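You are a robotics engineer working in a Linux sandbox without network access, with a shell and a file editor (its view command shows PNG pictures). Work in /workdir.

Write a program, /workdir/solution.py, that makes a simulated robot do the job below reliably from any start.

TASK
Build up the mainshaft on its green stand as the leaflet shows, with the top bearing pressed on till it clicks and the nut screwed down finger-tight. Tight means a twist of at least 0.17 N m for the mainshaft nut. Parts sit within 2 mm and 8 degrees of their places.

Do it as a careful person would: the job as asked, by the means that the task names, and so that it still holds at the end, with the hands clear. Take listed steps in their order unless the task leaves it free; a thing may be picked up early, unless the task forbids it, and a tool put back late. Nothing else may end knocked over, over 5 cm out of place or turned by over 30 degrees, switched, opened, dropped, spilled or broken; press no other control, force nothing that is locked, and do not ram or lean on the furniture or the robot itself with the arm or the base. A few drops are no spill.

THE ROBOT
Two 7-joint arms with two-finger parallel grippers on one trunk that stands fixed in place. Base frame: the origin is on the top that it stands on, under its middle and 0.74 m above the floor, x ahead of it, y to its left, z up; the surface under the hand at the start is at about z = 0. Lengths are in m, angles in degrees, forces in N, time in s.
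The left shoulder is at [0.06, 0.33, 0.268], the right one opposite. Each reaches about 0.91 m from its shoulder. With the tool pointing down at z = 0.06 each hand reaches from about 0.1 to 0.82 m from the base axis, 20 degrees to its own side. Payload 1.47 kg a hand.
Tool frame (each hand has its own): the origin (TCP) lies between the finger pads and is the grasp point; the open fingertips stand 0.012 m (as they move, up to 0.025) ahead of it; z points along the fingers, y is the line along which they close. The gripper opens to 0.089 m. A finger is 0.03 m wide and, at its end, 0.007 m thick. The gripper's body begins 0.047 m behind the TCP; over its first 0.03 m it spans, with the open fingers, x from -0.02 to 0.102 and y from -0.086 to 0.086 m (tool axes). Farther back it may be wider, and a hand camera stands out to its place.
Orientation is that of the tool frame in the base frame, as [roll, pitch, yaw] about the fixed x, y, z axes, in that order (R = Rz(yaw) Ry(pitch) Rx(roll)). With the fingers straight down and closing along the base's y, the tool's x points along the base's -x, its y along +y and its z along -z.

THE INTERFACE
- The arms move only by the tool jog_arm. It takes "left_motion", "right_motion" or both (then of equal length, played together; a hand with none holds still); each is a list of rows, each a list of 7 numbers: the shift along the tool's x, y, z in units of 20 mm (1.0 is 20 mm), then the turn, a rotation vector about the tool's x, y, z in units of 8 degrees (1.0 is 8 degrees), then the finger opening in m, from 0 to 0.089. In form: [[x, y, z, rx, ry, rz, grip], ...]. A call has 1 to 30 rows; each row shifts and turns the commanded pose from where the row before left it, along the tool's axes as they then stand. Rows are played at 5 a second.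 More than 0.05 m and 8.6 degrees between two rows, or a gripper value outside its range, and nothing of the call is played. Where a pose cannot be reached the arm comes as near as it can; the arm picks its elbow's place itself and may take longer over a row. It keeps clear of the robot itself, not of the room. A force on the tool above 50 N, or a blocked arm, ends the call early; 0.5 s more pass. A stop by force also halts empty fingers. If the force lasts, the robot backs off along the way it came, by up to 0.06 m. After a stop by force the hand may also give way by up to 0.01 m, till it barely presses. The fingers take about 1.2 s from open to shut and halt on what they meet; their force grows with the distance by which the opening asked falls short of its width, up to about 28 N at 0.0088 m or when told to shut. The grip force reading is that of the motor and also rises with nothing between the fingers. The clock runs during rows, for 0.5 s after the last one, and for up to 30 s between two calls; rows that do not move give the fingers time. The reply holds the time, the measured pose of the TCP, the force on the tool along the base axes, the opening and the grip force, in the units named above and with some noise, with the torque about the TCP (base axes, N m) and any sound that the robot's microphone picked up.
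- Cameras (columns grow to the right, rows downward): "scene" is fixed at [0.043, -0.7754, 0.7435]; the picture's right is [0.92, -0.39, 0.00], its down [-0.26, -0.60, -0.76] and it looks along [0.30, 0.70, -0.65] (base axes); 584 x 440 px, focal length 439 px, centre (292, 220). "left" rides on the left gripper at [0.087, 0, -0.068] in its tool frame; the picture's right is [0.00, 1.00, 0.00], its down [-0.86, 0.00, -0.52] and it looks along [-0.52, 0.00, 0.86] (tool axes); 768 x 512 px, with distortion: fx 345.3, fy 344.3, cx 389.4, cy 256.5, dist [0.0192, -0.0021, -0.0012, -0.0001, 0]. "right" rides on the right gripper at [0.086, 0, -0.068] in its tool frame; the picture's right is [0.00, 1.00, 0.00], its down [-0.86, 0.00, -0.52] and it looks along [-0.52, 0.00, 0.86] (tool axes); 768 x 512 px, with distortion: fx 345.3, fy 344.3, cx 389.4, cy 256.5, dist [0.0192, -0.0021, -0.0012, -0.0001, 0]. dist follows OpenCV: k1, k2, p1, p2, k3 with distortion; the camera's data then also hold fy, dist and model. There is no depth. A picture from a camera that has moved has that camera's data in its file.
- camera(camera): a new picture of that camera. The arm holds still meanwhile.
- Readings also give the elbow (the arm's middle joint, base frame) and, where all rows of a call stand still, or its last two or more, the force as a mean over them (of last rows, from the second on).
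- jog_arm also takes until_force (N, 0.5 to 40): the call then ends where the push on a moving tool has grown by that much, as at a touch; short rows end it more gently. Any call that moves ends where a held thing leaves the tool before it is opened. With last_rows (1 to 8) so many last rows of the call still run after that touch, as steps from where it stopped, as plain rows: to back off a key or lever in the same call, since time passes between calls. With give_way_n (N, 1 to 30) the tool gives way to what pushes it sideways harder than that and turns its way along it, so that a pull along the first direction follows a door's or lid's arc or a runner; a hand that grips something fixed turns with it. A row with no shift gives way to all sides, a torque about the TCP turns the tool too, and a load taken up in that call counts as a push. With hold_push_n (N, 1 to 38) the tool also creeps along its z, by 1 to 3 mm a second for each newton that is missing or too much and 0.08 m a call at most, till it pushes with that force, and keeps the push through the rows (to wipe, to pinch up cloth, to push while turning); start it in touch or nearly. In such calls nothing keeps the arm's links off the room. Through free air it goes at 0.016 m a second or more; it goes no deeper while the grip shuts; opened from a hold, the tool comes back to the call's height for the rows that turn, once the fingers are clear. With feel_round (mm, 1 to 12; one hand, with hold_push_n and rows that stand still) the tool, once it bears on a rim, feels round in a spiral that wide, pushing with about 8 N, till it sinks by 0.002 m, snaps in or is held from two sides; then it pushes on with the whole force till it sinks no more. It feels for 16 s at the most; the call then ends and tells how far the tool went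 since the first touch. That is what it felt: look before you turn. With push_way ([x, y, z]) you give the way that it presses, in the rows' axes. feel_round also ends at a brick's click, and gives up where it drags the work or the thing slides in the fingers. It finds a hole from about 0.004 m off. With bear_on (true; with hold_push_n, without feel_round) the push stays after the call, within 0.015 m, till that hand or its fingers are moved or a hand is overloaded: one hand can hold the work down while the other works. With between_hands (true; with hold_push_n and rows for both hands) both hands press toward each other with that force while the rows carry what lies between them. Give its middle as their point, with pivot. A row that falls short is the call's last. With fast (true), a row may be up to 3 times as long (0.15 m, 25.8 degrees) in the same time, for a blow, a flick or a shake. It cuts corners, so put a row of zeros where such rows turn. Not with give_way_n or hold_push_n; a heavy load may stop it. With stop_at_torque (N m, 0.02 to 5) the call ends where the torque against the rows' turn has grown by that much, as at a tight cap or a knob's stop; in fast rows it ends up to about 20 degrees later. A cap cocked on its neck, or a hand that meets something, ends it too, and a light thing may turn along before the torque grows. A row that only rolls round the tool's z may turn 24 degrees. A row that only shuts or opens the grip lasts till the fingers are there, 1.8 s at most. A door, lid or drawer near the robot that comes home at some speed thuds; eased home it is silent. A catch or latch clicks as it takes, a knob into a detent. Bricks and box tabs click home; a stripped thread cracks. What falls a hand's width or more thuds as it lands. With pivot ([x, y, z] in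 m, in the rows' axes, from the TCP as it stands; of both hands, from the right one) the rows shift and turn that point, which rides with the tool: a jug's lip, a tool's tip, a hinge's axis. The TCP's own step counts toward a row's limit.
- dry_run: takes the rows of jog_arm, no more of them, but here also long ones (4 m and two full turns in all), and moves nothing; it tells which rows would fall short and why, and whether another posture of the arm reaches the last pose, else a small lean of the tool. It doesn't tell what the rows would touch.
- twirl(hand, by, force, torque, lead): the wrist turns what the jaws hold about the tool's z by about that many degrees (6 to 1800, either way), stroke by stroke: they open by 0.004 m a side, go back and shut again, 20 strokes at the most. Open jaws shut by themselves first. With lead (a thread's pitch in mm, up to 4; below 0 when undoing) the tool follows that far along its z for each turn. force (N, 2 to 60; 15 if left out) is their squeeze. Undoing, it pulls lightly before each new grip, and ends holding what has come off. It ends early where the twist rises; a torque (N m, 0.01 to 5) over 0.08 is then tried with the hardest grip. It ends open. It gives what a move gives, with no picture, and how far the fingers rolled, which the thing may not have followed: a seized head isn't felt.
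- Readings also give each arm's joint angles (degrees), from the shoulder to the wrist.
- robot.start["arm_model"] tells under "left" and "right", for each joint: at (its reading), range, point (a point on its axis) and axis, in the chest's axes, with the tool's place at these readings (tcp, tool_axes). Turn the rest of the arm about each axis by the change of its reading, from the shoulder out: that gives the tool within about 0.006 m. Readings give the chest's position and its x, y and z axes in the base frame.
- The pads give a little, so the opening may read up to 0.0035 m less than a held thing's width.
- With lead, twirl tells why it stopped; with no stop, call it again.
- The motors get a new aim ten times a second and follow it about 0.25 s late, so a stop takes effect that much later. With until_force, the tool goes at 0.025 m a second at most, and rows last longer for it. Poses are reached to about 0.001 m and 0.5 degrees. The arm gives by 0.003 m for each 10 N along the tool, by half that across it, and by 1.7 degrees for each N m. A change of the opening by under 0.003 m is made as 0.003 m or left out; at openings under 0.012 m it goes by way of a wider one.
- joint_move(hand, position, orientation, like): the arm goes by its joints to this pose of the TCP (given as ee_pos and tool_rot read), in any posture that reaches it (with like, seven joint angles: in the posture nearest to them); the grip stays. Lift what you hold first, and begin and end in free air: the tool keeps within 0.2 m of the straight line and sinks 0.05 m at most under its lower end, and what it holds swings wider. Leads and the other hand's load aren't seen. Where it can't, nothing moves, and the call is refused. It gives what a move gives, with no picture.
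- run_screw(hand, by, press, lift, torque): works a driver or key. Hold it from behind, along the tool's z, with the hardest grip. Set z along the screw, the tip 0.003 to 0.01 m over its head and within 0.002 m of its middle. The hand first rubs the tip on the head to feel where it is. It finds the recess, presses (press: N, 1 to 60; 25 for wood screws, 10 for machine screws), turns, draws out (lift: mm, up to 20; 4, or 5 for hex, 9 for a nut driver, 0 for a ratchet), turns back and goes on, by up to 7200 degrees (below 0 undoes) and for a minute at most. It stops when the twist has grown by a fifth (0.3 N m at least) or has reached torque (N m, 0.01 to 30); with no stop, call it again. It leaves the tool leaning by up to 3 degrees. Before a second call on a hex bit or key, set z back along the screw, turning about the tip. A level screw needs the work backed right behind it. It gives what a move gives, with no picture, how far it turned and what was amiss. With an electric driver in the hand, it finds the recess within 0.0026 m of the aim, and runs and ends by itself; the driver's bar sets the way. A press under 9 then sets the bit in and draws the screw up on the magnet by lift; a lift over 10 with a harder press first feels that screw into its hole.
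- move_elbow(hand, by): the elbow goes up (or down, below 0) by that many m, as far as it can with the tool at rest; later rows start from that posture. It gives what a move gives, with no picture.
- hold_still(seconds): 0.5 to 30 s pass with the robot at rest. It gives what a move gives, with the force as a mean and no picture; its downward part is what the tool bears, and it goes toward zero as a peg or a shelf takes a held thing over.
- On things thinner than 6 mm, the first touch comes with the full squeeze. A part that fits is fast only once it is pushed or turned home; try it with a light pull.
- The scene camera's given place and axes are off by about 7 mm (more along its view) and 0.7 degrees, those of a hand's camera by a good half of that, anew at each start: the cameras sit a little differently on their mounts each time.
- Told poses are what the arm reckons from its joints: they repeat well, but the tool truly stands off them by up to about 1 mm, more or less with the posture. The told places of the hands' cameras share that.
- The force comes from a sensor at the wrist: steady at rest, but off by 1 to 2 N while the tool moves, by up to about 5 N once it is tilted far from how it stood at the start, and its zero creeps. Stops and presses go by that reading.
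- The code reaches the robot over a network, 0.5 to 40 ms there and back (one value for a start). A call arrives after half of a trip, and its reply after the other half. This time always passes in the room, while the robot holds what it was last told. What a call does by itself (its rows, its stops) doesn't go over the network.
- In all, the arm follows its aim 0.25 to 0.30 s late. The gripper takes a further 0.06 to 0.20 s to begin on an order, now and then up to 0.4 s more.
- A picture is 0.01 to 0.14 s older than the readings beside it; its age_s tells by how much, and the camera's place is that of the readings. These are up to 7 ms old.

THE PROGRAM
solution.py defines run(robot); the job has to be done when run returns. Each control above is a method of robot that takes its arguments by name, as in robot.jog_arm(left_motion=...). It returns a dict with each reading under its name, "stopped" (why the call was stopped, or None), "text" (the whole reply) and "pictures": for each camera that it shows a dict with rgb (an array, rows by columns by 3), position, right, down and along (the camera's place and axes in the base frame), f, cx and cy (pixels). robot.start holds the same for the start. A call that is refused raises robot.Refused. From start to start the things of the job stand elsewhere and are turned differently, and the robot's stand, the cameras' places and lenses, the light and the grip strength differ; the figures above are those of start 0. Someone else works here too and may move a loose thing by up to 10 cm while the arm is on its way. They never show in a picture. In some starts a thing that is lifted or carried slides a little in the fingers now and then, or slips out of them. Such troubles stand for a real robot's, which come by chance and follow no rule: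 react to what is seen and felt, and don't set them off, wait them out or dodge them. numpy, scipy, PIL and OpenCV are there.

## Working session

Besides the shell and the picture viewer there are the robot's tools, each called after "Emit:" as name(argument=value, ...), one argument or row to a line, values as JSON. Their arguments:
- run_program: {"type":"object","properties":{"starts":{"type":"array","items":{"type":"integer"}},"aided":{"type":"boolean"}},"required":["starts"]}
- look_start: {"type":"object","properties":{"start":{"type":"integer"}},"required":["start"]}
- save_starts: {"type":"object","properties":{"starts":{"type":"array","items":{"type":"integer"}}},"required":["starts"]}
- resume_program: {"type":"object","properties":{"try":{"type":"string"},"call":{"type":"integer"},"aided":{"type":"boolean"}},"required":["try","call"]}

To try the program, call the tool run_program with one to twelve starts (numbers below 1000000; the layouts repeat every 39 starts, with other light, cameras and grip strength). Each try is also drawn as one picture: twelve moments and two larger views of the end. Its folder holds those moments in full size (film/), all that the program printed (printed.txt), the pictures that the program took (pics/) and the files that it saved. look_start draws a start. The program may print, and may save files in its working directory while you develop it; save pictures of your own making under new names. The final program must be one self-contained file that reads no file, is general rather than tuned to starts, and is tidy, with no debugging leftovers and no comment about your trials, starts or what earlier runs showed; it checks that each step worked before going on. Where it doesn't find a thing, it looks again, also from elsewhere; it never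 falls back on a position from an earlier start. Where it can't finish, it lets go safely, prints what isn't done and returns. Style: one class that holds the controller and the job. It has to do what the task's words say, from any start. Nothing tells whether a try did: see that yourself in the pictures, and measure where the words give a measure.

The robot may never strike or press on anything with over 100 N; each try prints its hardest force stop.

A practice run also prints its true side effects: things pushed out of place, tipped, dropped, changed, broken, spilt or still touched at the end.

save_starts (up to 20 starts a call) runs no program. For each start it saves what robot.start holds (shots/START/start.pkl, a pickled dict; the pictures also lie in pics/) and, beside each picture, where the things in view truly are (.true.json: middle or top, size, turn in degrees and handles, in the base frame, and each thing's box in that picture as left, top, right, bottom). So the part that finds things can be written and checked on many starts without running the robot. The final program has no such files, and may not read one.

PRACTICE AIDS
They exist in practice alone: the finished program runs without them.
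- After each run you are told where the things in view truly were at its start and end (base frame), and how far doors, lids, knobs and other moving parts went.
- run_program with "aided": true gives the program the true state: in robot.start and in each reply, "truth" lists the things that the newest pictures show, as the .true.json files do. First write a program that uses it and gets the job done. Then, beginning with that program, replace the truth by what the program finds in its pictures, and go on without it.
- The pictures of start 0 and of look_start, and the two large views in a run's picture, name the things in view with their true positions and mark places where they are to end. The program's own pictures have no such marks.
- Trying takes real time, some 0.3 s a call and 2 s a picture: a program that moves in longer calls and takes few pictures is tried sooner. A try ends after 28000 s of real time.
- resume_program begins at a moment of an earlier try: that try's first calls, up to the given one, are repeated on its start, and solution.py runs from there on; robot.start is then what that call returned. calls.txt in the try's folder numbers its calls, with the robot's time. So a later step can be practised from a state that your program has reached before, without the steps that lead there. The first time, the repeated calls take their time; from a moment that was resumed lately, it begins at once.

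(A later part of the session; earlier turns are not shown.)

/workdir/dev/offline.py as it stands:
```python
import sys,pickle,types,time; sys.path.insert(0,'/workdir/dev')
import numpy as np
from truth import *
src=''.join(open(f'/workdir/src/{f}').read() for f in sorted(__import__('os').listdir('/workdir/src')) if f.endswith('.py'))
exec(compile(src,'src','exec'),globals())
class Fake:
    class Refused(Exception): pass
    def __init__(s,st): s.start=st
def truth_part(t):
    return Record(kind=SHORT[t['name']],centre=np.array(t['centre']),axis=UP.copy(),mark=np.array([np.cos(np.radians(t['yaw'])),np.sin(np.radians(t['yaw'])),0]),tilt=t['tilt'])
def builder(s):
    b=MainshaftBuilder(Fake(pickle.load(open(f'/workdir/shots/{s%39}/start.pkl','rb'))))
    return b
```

```bash
cd /workdir; cat src/b_motion.py; cat dev/ed.py; cat dev/ck.py
```

```text
    # ------------------------------------------------------------------ geometry

    @staticmethod
    def unit(vector):
        return vector / np.maximum(np.linalg.norm(vector, axis=-1, keepdims=True), 1e-12)

    @staticmethod
    def turn(axis, degrees):
        return Rotation.from_rotvec(np.radians(degrees) * np.asarray(axis, float)).as_matrix()

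    @staticmethod
    def angle(a, b):
        """Degrees between two unit vectors."""
        return float(np.degrees(np.arccos(np.clip(a @ b, -1, 1))))

    @classmethod
    def swing(cls, a, b):
        """The smallest rotation that takes the unit vector a to b."""
        about = np.cross(a, b)
        if np.linalg.norm(about) < 1e-9:
            about = np.cross(a, (0.8, 0.6, 0.0))
        return cls.turn(cls.unit(about), cls.angle(a, b))

    @classmethod
    def down(cls, yaw, pitch=0.0):
        """Tool axes with the fingers down; the camera looks toward yaw, and pitch lowers it."""
        return cls.turn(UP, yaw) @ cls.turn((0, 1, 0), -pitch) @ np.diag([-1.0, 1.0, -1.0])

    @staticmethod
    def tip_reach(opening):
        """How far the fingertips stand ahead of the TCP at this opening."""
        return float(np.sqrt(0.055 ** 2 - (opening / 2 - 0.009) ** 2)) - 0.030

    # ---------------------------------------------------------------- kinematics

    def read_arm(self, hand):
        model = self.state["arm_model"][hand]
        chest = np.array(self.state["chest position"])
        return Record(at=np.array(model["at"]), range=np.array(model["range"]),
                      point=np.array(model["point"]) + chest, axis=self.unit(np.array(model["axis"])),
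                      tcp=np.array(model["tcp"]) + chest,
                      axes=Rotation.from_matrix(np.array(model["tool_axes"]).T).as_matrix(),
                      side=1 if hand == "right" else -1, aim=self.pose(hand), opening=WIDE,
                      held=None, way_out=None, mount=np.zeros(6), grey=None,
                      over_shaft=False, watch=None, tip=None, shaft=None)

    def pose(self, hand):
        return (np.array(self.state[hand + "_ee_pos"]),
                Rotation.from_euler("xyz", self.state[hand + "_tool_rot"], degrees=True).as_matrix())

    def joints(self, hand):
        return np.array(self.state[hand + "_joint angles"])

    def chain(self, hand, q):
        """Joint points, joint axes, TCP and tool axes for each posture in q."""
        arm, q = self.arms[hand], np.atleast_2d(q)
        rot, shift = np.broadcast_to(np.eye(3), (len(q), 3, 3)), np.zeros((len(q), 3))
        points, axes = np.empty((2, len(q), 7, 3))
        for i in range(7):
            points[:, i], axes[:, i] = rot @ arm.point[i] + shift, rot @ arm.axis[i]
            rot = rot @ Rotation.from_rotvec(np.outer(np.radians(q[:, i] - arm.at[i]), arm.axis[i])).as_matrix()
            shift = points[:, i] - rot @ arm.point[i]
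        return points, axes, rot @ arm.tcp + shift, rot @ arm.axes

    def solve(self, hand, place, axes, seeds, keep_elbow=False, rounds=30):
        """Postures near the seeds that reach the poses, and which of them are valid."""
        q = np.array(np.atleast_2d(seeds), float)
        for _ in range(rounds):
            points, about, tcp, rot = self.chain(hand, q)
            twist = Rotation.from_matrix(axes @ rot.transpose(0, 2, 1)).as_rotvec()
            error = np.hstack([place - tcp, 0.3 * twist])
            jac = np.concatenate([np.cross(about, tcp[:, None] - points), 0.3 * about], axis=2)
            if keep_elbow:
                jac[:, 2] = 0
            gram = jac.transpose(0, 2, 1) @ jac + 1e-4 * np.eye(6)
            step = np.degrees(jac @ np.linalg.solve(gram, error[..., None]))[..., 0]
            q += step / np.maximum(1, np.abs(step).max(axis=1, keepdims=True) / 30)
        if keep_elbow:
            q[:, ::2] = (q[:, ::2] + 180) % 360 - 180
        limits = self.arms[hand].range
        inside = ((q > limits[:, 0] + 3) & (q < limits[:, 1] - 3)).all(axis=1)
        return q, inside & (np.linalg.norm(error, axis=1) < 3e-4)

    def postures(self, hand, places, axes, swivels=(0,), wrists=(0,)):
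        """Postures that reach the given poses, with the index of the pose that each reaches."""
        arm = self.arms[hand]
        places, axes = np.atleast_2d(places), np.reshape(axes, (-1, 3, 3))
        way = places - 0.2 * axes[:, :, 2] - arm.point[0]
        bearing = arm.side * np.degrees(np.arctan2(way[:, 1], way[:, 0]))
        seeds = np.array([[b - swivel, -10, swivel, 130, wrist, 50 if abs(wrist) < 120 else -30, 0]
                          for b in bearing for swivel in swivels for wrist in wrists])
        index = np.repeat(np.arange(len(places)), len(swivels) * len(wrists))
        q, valid = self.solve(hand, places[index], axes[index], seeds, keep_elbow=True)
        return q[valid], index[valid]

    # ----------------------------------------------------------------- clearance

    def hand_balls(self, hand, places, axes, opening, with_load=True):
        """Middles and radii of the balls that fill the hand at each of these poses."""
        reach = self.tip_reach(opening)
        balls = list(BODY_BALLS) + [(x, side * (y + opening / 2), z + reach, radius)
                                    for x, y, z, radius in FINGER_BALLS for side in (-1, 1)]
        load = self.arms[hand].held
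        if load is not None and with_load:
            kind = KINDS[load.kind]
            balls.append((*load.centre, np.hypot(kind.width, kind.height) / 2))
        balls = np.array(balls)
        return places[:, None] + balls[:, :3] @ axes.transpose(0, 2, 1), balls[:, 3]

    def link_balls(self, hand, points, about, table):
        joint, first, along, second, aside, radius = np.array(table).T
        offset = along[:, None] * about[:, first.astype(int)] + aside[:, None] * about[:, second.astype(int)]
        return points[:, joint.astype(int)] + self.arms[hand].side * offset, radius

    @staticmethod
    def post_distance(points, posts):
        """Distance of points from the nearest upright cylinder (x, y, radius, top)."""
        if not len(posts):
            return np.full(points.shape[:-1], 1.0)
        aside = np.hypot(points[..., :1] - posts[:, 0], points[..., 1:2] - posts[:, 1]) - posts[:, 2]
        above = points[..., 2:] - posts[:, 3]
        outside = np.hypot(np.maximum(aside, 0), np.maximum(above, 0))
        return (outside + np.minimum(np.maximum(aside, above), 0)).min(axis=-1)

    def body_posts(self):
        """The robot's own columns as upright cylinders."""
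        posts = [(0, 0, 0.05, 0.06), (0.03, 0, 0.038, 0.105), (-0.025, 0, 0.038, 0.105), (-0.08, 0, 0.038, 0.105)]
        for arm in self.arms.values():
            x, y = arm.point[0, :2]
            posts += [(x, y, 0.047, 0.27), (x, y, 0.063, 0.011), (x - 0.065, y, 0.028, 0.05)]
        return np.array(posts)

    def stand_posts(self):
        """The stand with all that is on it as upright cylinders; till it is found, all places where it may be."""
        if self.stand is None:
            return np.array([(0.3, -0.1, 0.5, SHAFT_TOP)])
        x, y = self.stand
        bolts = [(x + a, y + b, 0.008, 0.017) for a in (-0.037, 0.037) for b in (-0.037, 0.037)]
        return np.array([(x, y, 0.0125, SHAFT_TOP), (x, y, 0.027, 0.032), (x, y, 0.022, 0.054),
                         (x, y, 0.03, self.stack_top), (x - 0.03, y, 0.007, 0.027), *bolts])

    def part_posts(self, without=None):
        posts = []
        for part in self.parts:
            if part is not without:
                kind, lean = KINDS[part.kind], np.hypot(*part.axis[:2])
                top = part.centre[2] + (kind.height * abs(part.axis[2]) + kind.width * lean) / 2
                posts.append((*part.centre[:2], (kind.width + kind.height * lean * 0.6) / 2, top))
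        return np.array(posts).reshape(-1, 4)

    def side_wall(self):
        """How far to the left the bench is free of the wall at its end."""
        return 0.65 if self.stand is None else max(0.65, self.stand[1] + 1.03)

    def body_distance(self, points):
        """Distance of points from the robot's columns and its mast."""
        offset, mast = points - (-0.005, 0, 0.1), self.unit(np.array([-0.2, 0, 0.9]))
        from_mast = np.linalg.norm(offset - np.maximum(offset @ mast, 0)[..., None] * mast, axis=-1) - 0.025
        return np.minimum(self.post_distance(points, self.body_posts()), from_mast)

    def room_distance(self, points):
        """Distance of points from the fixed things: the robot's body, the stand, the leaflets and the walls."""
        front = max(self.free_ahead, 0.19 + (self.stand[0] if self.stand is not None else 0.23))
        from_leaflet = np.maximum(0.8 * (front - points[..., 0]) + 0.6 * points[..., 2], points[..., 2] - 0.275)
        from_wall = np.minimum(0.7 - points[..., 0], self.side_wall() - points[..., 1])
        from_stand = self.post_distance(points, self.stand_posts())
        return np.min([self.body_distance(points), from_stand, from_leaflet, from_wall], axis=0)

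    def clearance(self, hand, q, opening=None, floor=None):
        """The least gap between the arm in each posture and the robot and the room.

        Without a floor, the other arm is taken as parked and the hand is only held against the robot.
        """
        points, about, tcp, axes = self.chain(hand, q)
        opening = self.arms[hand].opening if opening is None else opening
        near, near_r = self.link_balls(hand, points, about, NEAR_BALLS)
        elbow, elbow_r = self.link_balls(hand, points, about, ELBOW_BALLS)
        far, far_r = self.link_balls(hand, points, about, FAR_BALLS)
        grip, grip_r = self.hand_balls(hand, tcp, axes, opening, with_load=floor is not None)
        outer, outer_r = np.concatenate([far, grip], axis=1), np.r_[far_r, grip_r]
        moving, moving_r = np.concatenate([near[:, 5:], elbow, outer], axis=1), np.r_[near_r[5:], elbow_r, outer_r]
        other = HANDS[hand == "left"]
        points, about, tcp, axes = self.chain(other, self.rest(other) if floor is None else self.joints(other))
        links, links_r = self.link_balls(other, points, about, NEAR_BALLS + ELBOW_BALLS + FAR_BALLS)
        fist, fist_r = self.hand_balls(other, tcp, axes, WIDE)

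        def gap(a, a_radius, b, b_radius):
            square = (a * a).sum(-1)[:, :, None] + (b * b).sum(-1)[:, None] - 2 * a @ b.transpose(0, 2, 1)
            return (np.sqrt(np.maximum(square, 0)) - a_radius[:, None] - b_radius).min(axis=(1, 2))

        gaps = [gap(outer, outer_r, near, near_r),
                gap(grip[:, 5:], grip_r[5:], far[:, :3], far_r[:3]),
                gap(moving, moving_r, np.concatenate([links, fist], axis=1), np.r_[links_r, fist_r]) - 0.025,
                (self.room_distance(moving) - moving_r)[:, :-len(grip_r) + 5 if floor is None else None].min(axis=1),
                (elbow[..., 2] - elbow_r).min(axis=1) - 0.25, (far[..., 2] - far_r).min(axis=1) - 0.08]
        if floor is not None:
            gaps.append((grip[..., 2] - grip_r).min(axis=1) - floor)
            gaps.append((self.post_distance(grip, self.clutter) - grip_r).min(axis=1))
        return np.min(gaps, axis=0)

    # -------------------------------------------------------------------- motion

    def note(self, reply):
        self.state = reply
        self.sounds += "".join(line for line in reply["text"].splitlines() if line.startswith("heard"))
        return reply

    def rows(self, hand, place, axes, opening, stride):
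        """Rows that lead straight from the commanded pose to this one."""
        start, rot = self.arms[hand].aim
        twist = Rotation.from_matrix(rot.T @ axes).as_rotvec()
        count = max(1, int(np.ceil(max(np.linalg.norm(place - start) / stride,
                                       np.degrees(np.linalg.norm(twist)) / 8))))
        rows = []
        for _ in range(count):
            rows.append([*map(float, rot.T @ (place - start) / count / 0.02),
                         *map(float, np.degrees(twist) / count / 8), float(opening)])
            rot = rot @ Rotation.from_rotvec(twist / count).as_matrix()
        return rows

    def can_follow(self, hand, rows):
        return not self.robot.dry_run(**{hand + "_motion": rows[:30]}).get(hand + " hand would fall short")

    def move(self, hand, place=None, axes=None, opening=None, stride=0.04, **options):
        """Moves the tool along a straight line; tells whether it got there without a stop."""
        arm = self.arms[hand]
        place = arm.aim[0] if place is None else np.asarray(place, float)
        axes = arm.aim[1] if axes is None else axes
        arm.opening = arm.opening if opening is None else float(np.clip(opening, 0, WIDE))
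        rows = self.rows(hand, place, axes, arm.opening, stride)
        for first in range(0, len(rows), 30):
            if self.note(self.robot.jog_arm(**{hand + "_motion": rows[first:first + 30]}, **options))["stopped"]:
                arm.aim = self.pose(hand)
                return False
        arm.aim = (place, axes)
        return np.linalg.norm(self.pose(hand)[0] - place) < 0.004

    def move_exactly(self, hand, place, axes=None):
        """Moves there, then works off the sideways error that the joints' play leaves."""
        arm = self.arms[hand]
        if not self.move(hand, place, axes, stride=0.02):
            return False
        for _ in range(5):
            error = (place - self.pose(hand)[0]) * (1, 1, 0)
            if np.linalg.norm(error) < 0.00035:
                break
            arm.aim = (place - 0.7 * error, arm.aim[1])
            self.move(hand, place)
        return True

    def push(self, hand, force, rows, **options):
        """Pushes with this force for so many rows, and takes the place that the tool gets to as its aim."""
        arm = self.arms[hand]
        motion = {hand + "_motion": [[0, 0, 0, 0, 0, 0, arm.opening]] * rows}
        self.note(self.robot.jog_arm(**motion, hold_push_n=force, **options))
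        arm.aim = (self.pose(hand)[0], arm.aim[1])

    def free_way(self, hand, a, b, margin):
        """Whether the joints can go straight from a to b, with the tool near its straight line."""
        share = np.linspace(0, 1, int(np.abs(b - a).max() / 3) + 3)[:, None]
        q = a + share * (b - a)
        tcp = self.chain(hand, q)[2]
        if (np.linalg.norm(tcp - tcp[0] - share * (tcp[-1] - tcp[0]), axis=1).max() > 0.15
                or tcp[:, 2].min() < min(tcp[0, 2], tcp[-1, 2]) - 0.025):
            return False
        gap = self.clearance(hand, q, floor=0.03)
        from_ends = 0.1 * np.minimum(np.linalg.norm(tcp - tcp[0], axis=1), np.linalg.norm(tcp - tcp[-1], axis=1))
        return bool((gap >= np.minimum(margin, min(gap[0], gap[-1]) - 0.002 + from_ends)).all())

    def route(self, hand, goal, margin=0.03):
        """Postures that lead from the present one to the goal through free air, or None."""
        start, limits = self.joints(hand), self.arms[hand].range
        if self.free_way(hand, start, goal, margin):
            return [goal]
        for count, spread in ((200, (10, 15, 0, 15, 0, 0, 0)), (400, (25, 25, 0, 25, 0, 8, 30)), (500, (25,) * 7)):
            aside = self.random.normal(0, spread, (count, 7))
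            aside[:, 5] -= aside[:, 1] + aside[:, 3]
            vias = start + self.random.choice(np.linspace(0, 1, 5), (count, 1)) * (goal - start) + aside
            vias = np.clip(vias, limits[:, 0] + 5, limits[:, 1] - 5)
            vias = vias[self.clearance(hand, vias, floor=0.1) > margin + 0.01][:count // 4]
            nodes = np.vstack([start, goal, vias])
            cost = np.linalg.norm((nodes[:, None] - nodes) * (1, 1, 1, 1, 0.7, 0.7, 0.4), axis=2) + 15
            queue, reached = [(0.0, 0.0, (0,))], set()
            for _ in range(4 * count):
                if not queue:
                    break
                _, spent, path = heapq.heappop(queue)
                last = path[-1]
                if last in reached or (last and not self.free_way(hand, nodes[path[-2]], nodes[last], margin)):
                    continue
                if last == 1:
                    return list(nodes[list(path[1:])])
                reached.add(last)
                for i in set(range(len(nodes))) - reached:
                    heapq.heappush(queue, (spent + cost[last, i] + (i != 1) * cost[i, 1],
                                           spent + cost[last, i], path + (i,)))
        return None

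    def swing_to(self, hand, q):
        """Moves by the joints to a posture, or else by jogs along the same way; tells whether it got there."""
        _, _, places, axes = self.chain(hand, np.linspace(self.joints(hand), q, 7)[1:])
        try:
            self.note(self.robot.joint_move(
                hand=hand, position=places[-1].tolist(), like=q.tolist(),
                orientation=Rotation.from_matrix(axes[-1]).as_euler("xyz", degrees=True).tolist()))
            self.arms[hand].aim = self.pose(hand) if self.state["stopped"] else (places[-1], axes[-1])
        except self.robot.Refused:
            print("refused", hand, self.joints(hand), q.round())  # DEBUG
            for pose in zip(places, axes):
                if not self.move(hand, *pose):
                    break
            print("jogged", self.joints(hand), self.state["stopped"])  # DEBUG
        return not self.state["stopped"] and np.abs(self.joints(hand) - q).max() < 20

    def stands_like(self, hand, q):
        """Whether the arm's joints and its tool are where this posture has them, whatever their angles."""
        points, _, tcp, axes = self.chain(hand, [self.joints(hand), q])
        return all(np.ptp(pair, axis=0).max() < most for pair, most in ((points, 0.05), (tcp, 0.004), (axes, 0.03)))

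    def travel(self, hand, goal):
        """Takes the arm to a posture through free air; tells whether it got there."""
        for _ in range(4):
            way = self.route(hand, goal)
            if way is None:
                return False
            if all(self.swing_to(hand, q) for q in way) or self.stands_like(hand, goal):
                return True
            print("off posture", hand, self.joints(hand), goal.round())  # DEBUG
            if self.state["stopped"]:
                break
        return False

    def rest(self, hand):
        """The posture in which an arm is folded away on its own side, short of the wall."""
        room = (self.side_wall() - 0.15 - self.arms[hand].point[0, 1]) / 0.35
        first = -np.degrees(np.arcsin(room)) if hand == "left" and room < 1 else -100
        return np.array([first, -25, 0, 135, 0, 70, np.clip(self.joints(hand)[6], -90, 90)])

    def parked(self, hand):
        return np.abs(self.joints(hand) - self.rest(hand))[:6].max() < 12

    def park(self, hand):
        return self.parked(hand) or self.travel(hand, self.rest(hand))

def sub(f,a,b):
    f='/workdir/src/'+f+'.py'; s=open(f).read(); assert s.count(a)==1,(f,a,s.count(a)); open(f,'w').write(s.replace(a,b))
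def between(f,a,b,new):
    f='/workdir/src/'+f+'.py'; s=open(f).read(); i=s.index(a); j=s.index(b,i); open(f,'w').write(s[:i]+new+s[j:])
import glob
from offline import *
import builtins,__main__
__main__.Refused=Fake.Refused
def state(run,ck=None,survey=-1):
    s=int(run.split('start')[-1]); b=builder(s)
    d=pickle.load(open(sorted(glob.glob(f'/workdir/runs/{run}/ck_*{ck or ""}*.pkl'))[-1],'rb')); d.pop('failures',None)
    vars(b).update(d)
    b.arms={h:Record(**dict(a,held=a['held'] and Record(**a['held']))) for h,a in d['arms'].items()}; b.parts=[Record(**p) for p in d['parts']]; b.boards=[Record(**p) for p in d['boards']]
    L=pickle.load(open(f'/workdir/runs/{run}/log.pkl','rb'))
    b.views=[Record(**v) for v in L['surveys'][survey]['views']] if L['surveys'] else []
    return b
def lay(kind,centre,yaw):
    a=np.array([np.cos(np.radians(yaw)),np.sin(np.radians(yaw)),0])
    return Record(kind=kind,centre=np.array(centre,float),axis=a,mark=np.cross(UP,a),score=1)
def drop_state(run,rnd):
    """state after round rnd's survey"""
    s=int(run.split('start')[-1]); b=builder(s)
    d=pickle.load(open(glob.glob(f'/workdir/runs/{run}/ck_*round{rnd}.pkl')[0],'rb')); d.pop('failures',None)
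    vars(b).update(d)
    b.arms={h:Record(**dict(a,held=a['held'] and Record(**a['held']))) for h,a in d['arms'].items()}; b.parts=[Record(**p) for p in d['parts']]; b.boards=[Record(**p) for p in d['boards']]
    S=pickle.load(open(f'/workdir/runs/{run}/sv{rnd+1}.pkl','rb')); b.views=[Record(**v) for v in S['views']]; b.truth=[t for t in S['truth'] if t[1][2]>-0.01]
    b.refuted=[]; b.start_no=s
    return b
def first_survey(run):
    S=pickle.load(open(f'/workdir/runs/{run}/sv0.pkl','rb'))
    return [Record(**v) for v in S['views']],[Record(**p) for p in S['parts']],S['truth']
def cases(pat='047_*'):
    return [(r.split('/')[-1],k) for r in sorted(glob.glob('/workdir/runs/'+pat)) for k in range(3) if glob.glob(f'{r}/ck_*round{k}.pkl')]
def crop(b,P,n=2,size=170,R=0.06,parts=()):
    out=[]
    for p in b.best_patches(b.views,np.array(P),0.042,n):
        v=p.view; c=b.project(v,np.array(P)); r=R*p.scale; k=size/(2*r)
        im=cv2.warpAffine(v.rgb,np.array([[k,0,size/2-k*c[0]],[0,k,size/2-k*c[1]]]),(size,size),flags=cv2.INTER_CUBIC)
        for part in parts:
            ax=b.axes_of(part); Q=b.outline(part.kind,(v.eye-part.centre)@ax,b.lies(part))[0]
            for q in b.project(v,part.centre+Q@ax.T): cv2.circle(im,tuple(np.round((q-c)*k+size/2).astype(int).tolist()),0,(255,0,255),1)
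        out.append(im)
    return out
def prime(b,run):
    V,P,_=first_survey(run); b.first_look=Record(views=V,parts=P)
```

```bash
cd /workdir; cat src/c3_fit.py; cat dev/x4.py; cat dev/x6_tail.py; cat /tmp/f.py; cat /tmp/e.py; cat dev/sum.sh; nproc
```

```text
    # --------------------------------------------------------- fitting part shapes

    @staticmethod
    def edge_field(rgb, blur=0.6, faint=0.018):
        """Where an image has edges, and their direction as the cosine and sine of twice the angle."""
        smooth = cv2.GaussianBlur(rgb.astype(np.float32), (0, 0), blur)
        grey = smooth.mean(axis=2)
        dx, dy = (cv2.Scharr(1.8 * smooth - 0.8 * grey[..., None], -1, x, 1 - x, scale=1 / 32) for x in (1, 0))
        xx, yy, xy = ((a * b).mean(axis=2) for a, b in ((dx, dx), (dy, dy), (dx, dy)))
        strongest = cv2.dilate(xx + yy, np.ones((2 * round(blur) + 1,) * 2))
        least = (faint * (grey + 10)) ** 2 / (blur + 0.4) + 2 * np.percentile((xx + yy)[::2, ::2], 35)
        return (np.dstack([xx - yy, 2 * xy]) / (strongest + least)[..., None]).astype(np.float32)

    def patch(self, view, point, radius):
        """The edges of a picture round a point: sharp, a little blurred, and much blurred."""
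        scale = view.focal[0] / max((point - view.eye) @ view.axes[2], 0.04)
        middle, size = self.project(view, point), np.array(view.rgb.shape[1::-1])
        low = np.clip(middle - 1.4 * radius * scale, 0, size - 8).astype(int)
        high = np.clip(middle + 1.4 * radius * scale, low + 8, size).astype(int)
        rgb = view.rgb[low[1]:high[1], low[0]:high[0]]
        sharp, smooth = self.edge_field(rgb), self.edge_field(rgb, 0.4 + 0.0007 * scale)
        return Record(view=view, corner=low, scale=scale,
                      fields=(1.5 * cv2.GaussianBlur(sharp, (0, 0), 0.5), 1.15 * smooth,
                              0.5 * smooth + cv2.GaussianBlur(smooth, (0, 0), 0.001 * scale)))

    @staticmethod
    def outline(kind, eye, lying):
        """Points, directions and weights of the edges that show from the eye, from the part's middle."""
        rings, circles = (np.array(table, float) for table in SHAPES[kind])
        if lying:
            circles = np.array([(radius, height, 1) for radius in rings[0, :2] for height in rings[0, 2:]])
        eye = eye * 1000 + (0, 0, rings[:, 3].max() / 2)
        around = np.tile(np.radians(np.arange(5, 360, 10)), len(circles))
        radius, height, weight = circles.repeat(36, axis=0).T
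        facing = np.where((kind == "nut") & (radius > 10), (around // (np.pi / 3) + 0.5) * np.pi / 3, around)
        radius = radius / np.cos(around - facing)
        points = np.c_[radius * np.cos(around), radius * np.sin(around), height]
        ways = np.c_[-np.sin(facing), np.cos(facing), 0 * facing]
        _, wall, bottom, top = rings[0]
        aside = np.hypot(*eye[:2])
        sides = np.arctan2(eye[1], eye[0]) + np.arccos(min(wall / aside, 1)) * np.array([-1, 1])
        if kind == "nut":
            sides, wall = np.radians(np.arange(0, 360, 60)), wall / np.cos(np.pi / 6)
        lines = [(wall * np.cos(side), wall * np.sin(side), z)
                 for side in sides for z in np.linspace(bottom, top, 9)[1::2]]
        points, ways = np.vstack([points, lines]), np.vstack([ways, np.tile(UP, (len(lines), 1))])
        facing = abs(eye[2]) / np.linalg.norm(eye)
        weight = np.r_[weight * min(0.2 + 2.5 * facing, 1),
                       np.full(len(lines), (top - bottom) / 10 * np.sqrt(1 - facing ** 2))]
        rays = (eye - points) / np.linalg.norm(eye - points, axis=1, keepdims=True)
        ahead = points[:, None] + rays[:, None] * np.array([-1.5, 1, 2, 3, 5, 7, 10, 13, 17, 21, 25, 30])[:, None]
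        out, up = np.hypot(ahead[..., :1], ahead[..., 1:2]), ahead[..., 2:]
        solid = ((out > rings[:, 0] + 0.2) & (out < rings[:, 1] - 0.2)
                 & (up > rings[:, 2]) & (up < rings[:, 3])).any(axis=2)
        free, weight = ~solid[:, 1:].any(axis=1), weight * np.where(solid[:, 0] & (kind in BLACK), 0.4, 1)
        return (points[free] - (0, 0, rings[:, 3].max() / 2)) / 1000, ways[free], weight[free]

    @staticmethod
    def axes_of(part):
        return np.c_[part.mark, np.cross(part.axis, part.mark), part.axis]

    def agreement(self, part, patches, steps, level):
        """How well the pictures' edges follow the part's after each small shift and turn of the part.

        Also gives the quadratic form that tells how far a step moves the edges.
        """
        axes = self.axes_of(part)
        total, weights, form = np.zeros(len(steps)), 0.0, np.zeros((6, 6))
        for patch in patches:
            view = patch.view
            points, ways, weight = self.outline(part.kind, (view.eye - part.centre) @ axes, self.lies(part))
            arms, ways = points @ axes.T, ways @ axes.T
            shown = self.shows(view, part.centre + arms)
            arms, ways, weight = arms[shown], ways[shown], weight[shown]
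            pixels = self.project(view, part.centre + arms + 1e-4 * np.eye(4, 3, -1)[:, None])
            slope = (pixels[1:] - pixels[0]).transpose(1, 2, 0) / 1e-4
            x, y = self.unit(np.einsum("nij,nj->ni", slope, ways)).T
            slope = np.concatenate([slope, np.cross(arms[:, None], slope)], axis=2)
            moved = (steps @ slope.reshape(-1, 6).T).reshape(len(steps), -1, 2) + (pixels[0] - patch.corner)
            wanted = weight[:, None] * np.c_[y * y - x * x, -2 * x * y]
            total += self.sample(patch.fields[level], moved).reshape(len(steps), -1) @ wanted.ravel()
            across = (slope[:, 0] * y[:, None] - slope[:, 1] * x[:, None]) / patch.scale
            form, weights = form + across.T @ (across * weight[:, None]), weights + weight.sum()
        return total / max(weights, 25), form / max(weights, 25)

    def fit(self, part, patches, spread, frame=np.eye(3), rounds=9, tries=200):
        """The part, shifted and turned till its edges lie on those of the pictures, with their agreement.

        The spread tells how far off it may be along the frame's axes (m) and about them (radians).
        """
        part = Record(**vars(part))
        basis = np.kron(np.eye(2), frame.T) * np.array(spread)[:, None]
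        gone, steps = np.zeros(6), self.random.standard_normal((3 * tries, 6))
        for size in 0.0007 * 0.7 ** np.arange(rounds):
            level = 2 if size > 0.0004 else int(size > 0.0002 or part.kind == "hub")
            steps[0] = 0
            scores, form = self.agreement(part, patches, steps @ basis, level)
            order = np.argsort(0.004 * ((gone + steps) ** 2).sum(axis=1) - scores)
            step, part.score = steps[order[0]], scores[order[0]]
            gone, turn = gone + step, Rotation.from_rotvec((step @ basis)[3:]).as_matrix()
            part.centre, part.axis, part.mark = part.centre + (step @ basis)[:3], turn @ part.axis, turn @ part.mark
            scatter = np.linalg.cholesky(np.linalg.inv(3 * np.eye(6) + basis @ form @ basis.T / size ** 2))
            parents = steps[order[self.random.exponential(tries / 40, tries).astype(int) % tries]]
            steps = parents - step + self.random.standard_normal((tries, 6)) @ scatter.T * 0.7
        return part

    def best_patches(self, views, point, radius, most):
        """Patches of the pictures that show the place round a point best."""
        ring = point + radius * 0.6 * np.array([(0, 0, 0), (1, 0, 0), (0, 1, 0), (-1, 0, 0), (0, -1, 0)])
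        worth = np.array([self.shows(view, ring).mean() ** 3 * self.unit(view.eye - point)[2] ** 2
                          / np.linalg.norm(view.eye - point) for view in views])
        return [self.patch(views[i], point, radius) for i in np.argsort(-worth)[:most] if worth[i] > 0.3 * worth.max()]


# ---- logged job
import pickle, time, builtins
_LOG=open('log.txt','w')
def print(*a,**k): builtins.print(*a,file=_LOG,flush=True)
np.set_printoptions(suppress=True,precision=1,linewidth=220)
class X(MainshaftBuilder):
    def report(s,tag,h):
        r=s.state; st=r['stopped']
        if st: st='TOUCH' if 'as much as was asked' in st else st
        ex=[l for l in r['text'].split('\n') if not any(l.startswith(k) for k in ('time','left_','right_','chest','left joints','right joints','stopped','hardest','stops so'))]
        print(' ',tag,h[0],' '.join('%.1f'%(v*1000) for v in r[h+'_ee_pos']),st or '','F',r[h+'_force'],r[h+'_torque'][2],'w',r[h+'_gripper_width'],r[h+'_grasp_force'],ex or '')
    def peek(s,h):
        if 'truth' not in s.robot.start: return
        import sys,os; sys.path.insert(0,'/workdir/dev'); import truth as TR
        S=TR.shaft(int(os.getcwd().split('start')[-1])); held=s.arms[h].held; p,R=s.pose(h)
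        T=[t for t in s.robot.camera(camera=h)['truth'] if TR.SHORT.get(t['name'])==held.kind and t['centre'][2]>0.06 and abs(t['centre'][2]-p[2])<0.05]
        for t in T:
            d=np.r_[np.array(t['centre'][:2])-S,t['centre'][2]-(p+R@held.centre)[2]]*1000
            print('     PEEK',held.kind,h[0],'off',d,'tool xy',(R.T@(d*(1,1,0)))[:2],'tilt',t['tilt'],'yaw',t['yaw'])
    def note(s,r):
        if r['stopped'] and 'as much as was asked' not in r['stopped']: print('  STOP',r['time'],r['stopped'])
        h=[l for l in r['text'].splitlines() if l.startswith('heard')]
        if h: print('  ',h,r['time'])
        return MainshaftBuilder.note(s,r)
    def report_fit(s,tag,f,p):
        v=p.view; c=s.project(v,f.centre); R=int(min(345*0.05/max((f.centre-v.eye)@v.axes[2],0.05),200))
        lo=np.clip(c-R,0,(760,500)).astype(int); w=Record(**vars(v)); w.rgb=v.rgb[lo[1]:lo[1]+2*R,lo[0]:lo[0]+2*R].copy(); w.centre=v.centre-lo
        s.fits.append((tag,dict(vars(f)),dict(vars(w)),s.state['time']))
        print('  #%d'%(len(s.fits)-1),tag,f.kind,f.centre*1000,'tilt %.0f score %.2f'%(s.angle(f.axis,UP),f.score))
    def study(s):
        s.surveys.append(dict(views=[dict(vars(v)) for v in s.views],stand=s.stand,needed=list(s.needed),stack_top=s.stack_top,arms={h:dict(mount=a.mount,grey=a.grey,shaft=a.shaft,over_shaft=a.over_shaft) for h,a in s.arms.items()}))
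        MainshaftBuilder.study(s)
        print('survey',len(s.views),'views',s.state['time'],{h:(a.over_shaft,a.mount*1000) for h,a in s.arms.items()},len(s.boards),'boards')
        print('  '+'; '.join('%s %.0f %.0f %.0f t%.0f %.2f'%(p.kind,*p.centre*1000,s.angle(p.axis,UP),p.score) for p in s.parts))
    def measure_held(s,h):
        held=s.arms[h].held; a,b=held.centre,held.axis
        MainshaftBuilder.measure_held(s,h)
        print('     held',a*1000,'->',held.centre*1000,'pitch %.1f -> %.1f'%tuple(np.degrees(np.arctan2(-v[0],-v[2])) for v in (b,held.axis)))
    def checkpoint(s,tag):
        d={k:v for k,v in vars(s).items() if k not in('robot','views','fits','surveys','dbg','state')}
        d['arms']={h:dict(vars(a),held=a.held and vars(a.held)) for h,a in s.arms.items()}; d['parts']=[vars(p) for p in s.parts]; d['boards']=[vars(p) for p in s.boards]
        pickle.dump(d,open('ck_%07.1f_%s.pkl'%(s.state['time'],tag),'wb'))
    def do_step(s,name,seat):
        s.checkpoint('step_'+name); return MainshaftBuilder.do_step(s,name,seat)
    def lead_down(s,h,seat):
        s.checkpoint('lead_'+s.arms[h].held.kind); return MainshaftBuilder.lead_down(s,h,seat)
def restore(robot,f,cls=None):
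    x=(cls or X).__new__(cls or X); d=pickle.load(open(f,'rb')); vars(x).update(d); x.robot=robot; x.state=robot.start; x.views=[]; x.fits=[]; x.surveys=[]
    x.arms={h:Record(**dict(a,held=a['held'] and Record(**a['held']))) for h,a in d['arms'].items()}; x.parts=[Record(**p) for p in d['parts']]; x.boards=[Record(**p) for p in d['boards']]
    return x
def run(robot):
    x=X(robot); x.fits=[]; x.surveys=[]; t0=time.time()
    try: x.build()
    finally:
        print('real',round(time.time()-t0),'sim',x.state['time'])
        pickle.dump(dict(fits=x.fits,surveys=x.surveys[:3]),open('log.pkl','wb'))
        builtins.print('needed',x.needed)

import os,sys
sys.path.insert(0,'/workdir/dev'); import truth as TR
class D(X):
    def picture(s,h):
        shot={}
        class R:
            def camera(_,**k): shot.update(real.camera(**k)); return shot
        real=s.robot; s.robot=R()
        try: v=X.picture(s,h)
        finally: s.robot=real
        for t in shot.get('truth',[]):
            if t['name'] in TR.SHORT:
                k=TR.SHORT[t['name']]; c=np.array(t['centre'])
                s.seen=[u for u in s.seen if not(u[0]==k and np.linalg.norm(u[1]-c)<0.02)]+[(k,c,t['tilt'],t['yaw'])]
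        return v
    def survey(s):
        s.seen=[]; X.survey(s); s.surveys[-1]['truth']=list(s.seen); s.surveys[-1]['parts']=[dict(vars(p)) for p in s.parts]; s.surveys[-1]['boards']=[vars(p) for p in s.boards]
        s.truth=list(s.seen)
        pickle.dump(s.surveys[-1],open('sv%d.pkl'%(len(s.surveys)-1),'wb')); s.surveys[-1]=None
    def drop(s,part,rng):
        h=s.take(part); arm=s.arms[h]
        for _ in range(30):
            a=rng.uniform(50,310); r=rng.uniform(0.045,0.1) if rng.random()<0.6 else rng.uniform(0.1,0.2)
            at=np.r_[s.stand+r*np.array([np.cos(np.radians(a)),np.sin(np.radians(a))]),rng.uniform(0.09,0.26)]
            if s.post_distance(at[None]*(1,1,0),s.part_posts())[0]<0.03: continue
            pitch=rng.choice([0,-20,-40,-55])
            poses=[Record(place=at,axes=s.down(y,pitch),cost=0.0) for y in range(0,360,30)]
            plans=s.reach_plans(h,poses,0.07,back=0.0,way=UP)
            if plans and plans[0].cost<1.5: break
        s.go_to(plans,'drop'); s.let_go(h); s.note(s.robot.hold_still(seconds=1.5)); arm.way_out=None
        print('DROPPED',part.kind,at*1000,pitch)
def run(robot):
    x=D(robot); x.fits=[]; x.surveys=[]; x.seen=[]; n=int(os.getcwd().split('start')[-1]); rng=np.random.default_rng(n)
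    try:
        x.survey(); x.stack_top=0.187
        for rnd in range(3):
            kinds=list(rng.choice(['nut','washer','needle','spacer','brass','copper','bearing','green','hub','yellow','shift','blue','red'],4,replace=False,p=np.array([4,4,2,2,1,1,2,1,1,1,1,1,1])/22))
            gone=[]
            for k in kinds:
                try:
                    P=[p for p in x.parts if x.upright(p.kind)==k and p.score>0.55]
                    if P:
                        rest=[t[1] for t in x.truth if t[0]==k and np.linalg.norm(t[1]-P[0].centre)>0.02]
                        x.drop(P[0],rng); gone.append((k,rest))
                except x.failures as e: print('drop failed',k,repr(e)); x.recover()
            x.survey(); x.checkpoint('round%d'%rnd)
            for k,rest in gone:
                T=[t for t in x.truth if t[0]==k and all(np.linalg.norm(t[1]-c)>0.02 for c in rest)]
                if not T: print('RESULT',n,rnd,k,'out of sight'); continue
                t=T[0]; P=[p for p in x.parts if x.upright(p.kind)==k and np.linalg.norm((p.centre-t[1])[:2])<0.012]
                tag='RESULT %d %d %s rel %s tilt %.0f:'%(n,rnd,k,(t[1]-np.r_[x.stand,0])*1000,t[2])
                if not P: print(tag,'NOT FOUND'); continue
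                try:
                    for step in range(3):
                        h=x.take(P[0]); ok=x.hang_over_shaft(h,0.187); x.withdraw(h); x.put_down(h); P=x.parts[-1:]
                        if ok: break
                    print(tag,'ok' if ok else 'NO HOLD',step)
                except x.failures as e: print(tag,'FAILED',repr(e)); x.recover()
    finally:
        print('sim',x.state['time']); pickle.dump(dict(fits=x.fits,surveys=[]),open('log.pkl','wb'))
import sys; sys.path.insert(0,'/workdir/dev')
from ck import *
from multiprocessing import Pool
cv2.setNumThreads(1)
def one(c):
    run,k=c; b=drop_state(run,k)
    if not b.truth: return ""
    old=b.parts; prime(b,run); t0=time.time(); b.find_parts(); out=[]
    hit=lambda P,t: any(b.upright(p.kind)==t[0] and np.linalg.norm((p.centre-t[1])[:2])<0.008 for p in P)
    for t in b.truth:
        if not hit(b.parts,t) or not hit(old,t):
            g=[(m,p) for m,p in b.dbg if b.upright(p.kind)==t[0] and np.linalg.norm((p.centre-t[1])[:2])<0.008]
            g=max(g,key=lambda x:x[0]) if g else None
            out.append('%s %s t%.0f%s%s'%('+' if hit(b.parts,t) else '-' if not hit(old,t) else '--',t[0],t[2],' m%.2f s%.2f t%.0f'%(g[0],g[1].score,b.angle(g[1].axis,UP)) if g else '',''))
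    ph=['%s@%s m%.2f t%.0f'%(p.kind,([t[0] for t in b.truth if np.linalg.norm((p.centre-t[1])[:2])<0.025] or [(p.centre*1000).round()])[0],[m for m,q in b.dbg if q is p][0],b.angle(p.axis,UP)) for p in b.parts if not any(hit([p],t) for t in b.truth)]
    pickle.dump([vars(p) for p in b.parts],open('/tmp/parts_%s_%d.pkl'%c,'wb'))
    return '%s/%d %.0fs %s  PH %s'%(run[-4:],k,time.time()-t0,'; '.join(out),'; '.join(ph))
if __name__=='__main__':
    with Pool(2) as P:
        for r in P.imap(one,cases(sys.argv[1] if len(sys.argv)>1 else '047_*')): print(r,flush=True)
import sys; sys.path.insert(0,'/workdir/dev')
from ck import *
from show import sheet
np.set_printoptions(suppress=True,precision=2,linewidth=200)
C=[(1001,0,'washer',(-40,-73.9)),(1005,1,'copper',(19.8,-59.8)),(1005,1,'washer',(58.8,33.2)),(1005,2,'needle',(15.8,-149.8)),(1010,1,'shift',(-110,-287)),(1014,1,'bearing',(21.4,58.6)),(1014,2,'hub',(47.4,-148.4)),(1023,0,'washer',(14.6,-41.8)),(1023,1,'needle',(-183,302)),(1028,1,'copper',(-187.8,-90.3)),(1028,2,'bearing',(12.2,49.7)),(1033,0,'copper',(21,-153)),(1033,1,'nut',(-30,-69)),(1033,2,'washer',(-4,71.9))]
def get(n,k,kind,rel):
    b=drop_state('047_start%d'%n,k); P=b.stand+np.array(rel)/1000
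    return b,min([p for p in b.parts if p.kind==kind],key=lambda p:np.linalg.norm(p.centre[:2]-P))
if __name__=='__main__':
  ims=[];labs=[]
  for c in C:
    b,p=get(*c); ims+=crop(b,p.centre,1,210,0.08,[p]); labs.append('%d/%d %s'%c[:3])
    pl=b.grasp_plans(p); W=KINDS[p.kind].width
    poses=[b.grasp_pose(p,y,pi,0.007) for y in range(0,360,15) for pi in ((-50,-42,-58,0,15,-15) if b.lies(p) else (0,8,15,-15,-28,-40,-55,-48,-62,-70))]
    poses=list({(round(q.yaw)%360,q.pitch):q for q in poses if q}.values())
    why={}
    for q in poses:
        way=b.unit(UP-q.axes[:,2]); r=[]
        balls,rad=b.hand_balls('left',q.place+np.array([0,.015,.04,.08])[:,None]*way,np.tile(q.axes,(4,1,1)),W+.007)
        for nm,g in (('stand',b.post_distance(balls,b.stand_posts())),('body',b.body_distance(balls)),('parts',b.post_distance(balls,b.part_posts(p))),('ground',np.where(rad>.01,balls[...,2]-BOARD,1))):
            gg=(g-rad).min(axis=0)
            if gg.min()<0.002: r.append(nm+('F' if gg.argmin()>=12 else 'B'))
        why['+'.join(r) or 'free']=why.get('+'.join(r) or 'free',0)+1
    print(c[:3],(p.centre*1000).round(),p.axis,'plans',len(pl),[(q.hand,round(q.yaw),q.pitch,q.spare,round(float(q.cost),1)) for q in pl[:1]],'poses',len(poses),why)
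  sheet(ims,7,labels=labs)
for d in runs/$1_start*; do echo "--- $d $(tail -1 $d/log.txt)"; grep -E 'Mishap|Not done|take off|put down|refused|jogged|off posture|no way|heard|felt|STOP|twirl' $d/log.txt | grep -v "STOP.*sank" | grep -v "\['heard: snap'\]" | sed 's/stopped in row . (.* hand): //; s/; the commanded pose is now the measured one//; s/ F \[.*//' | cut -c1-130 | grep -v -E 'STOP.*(torque|twist)' ; done
2
```

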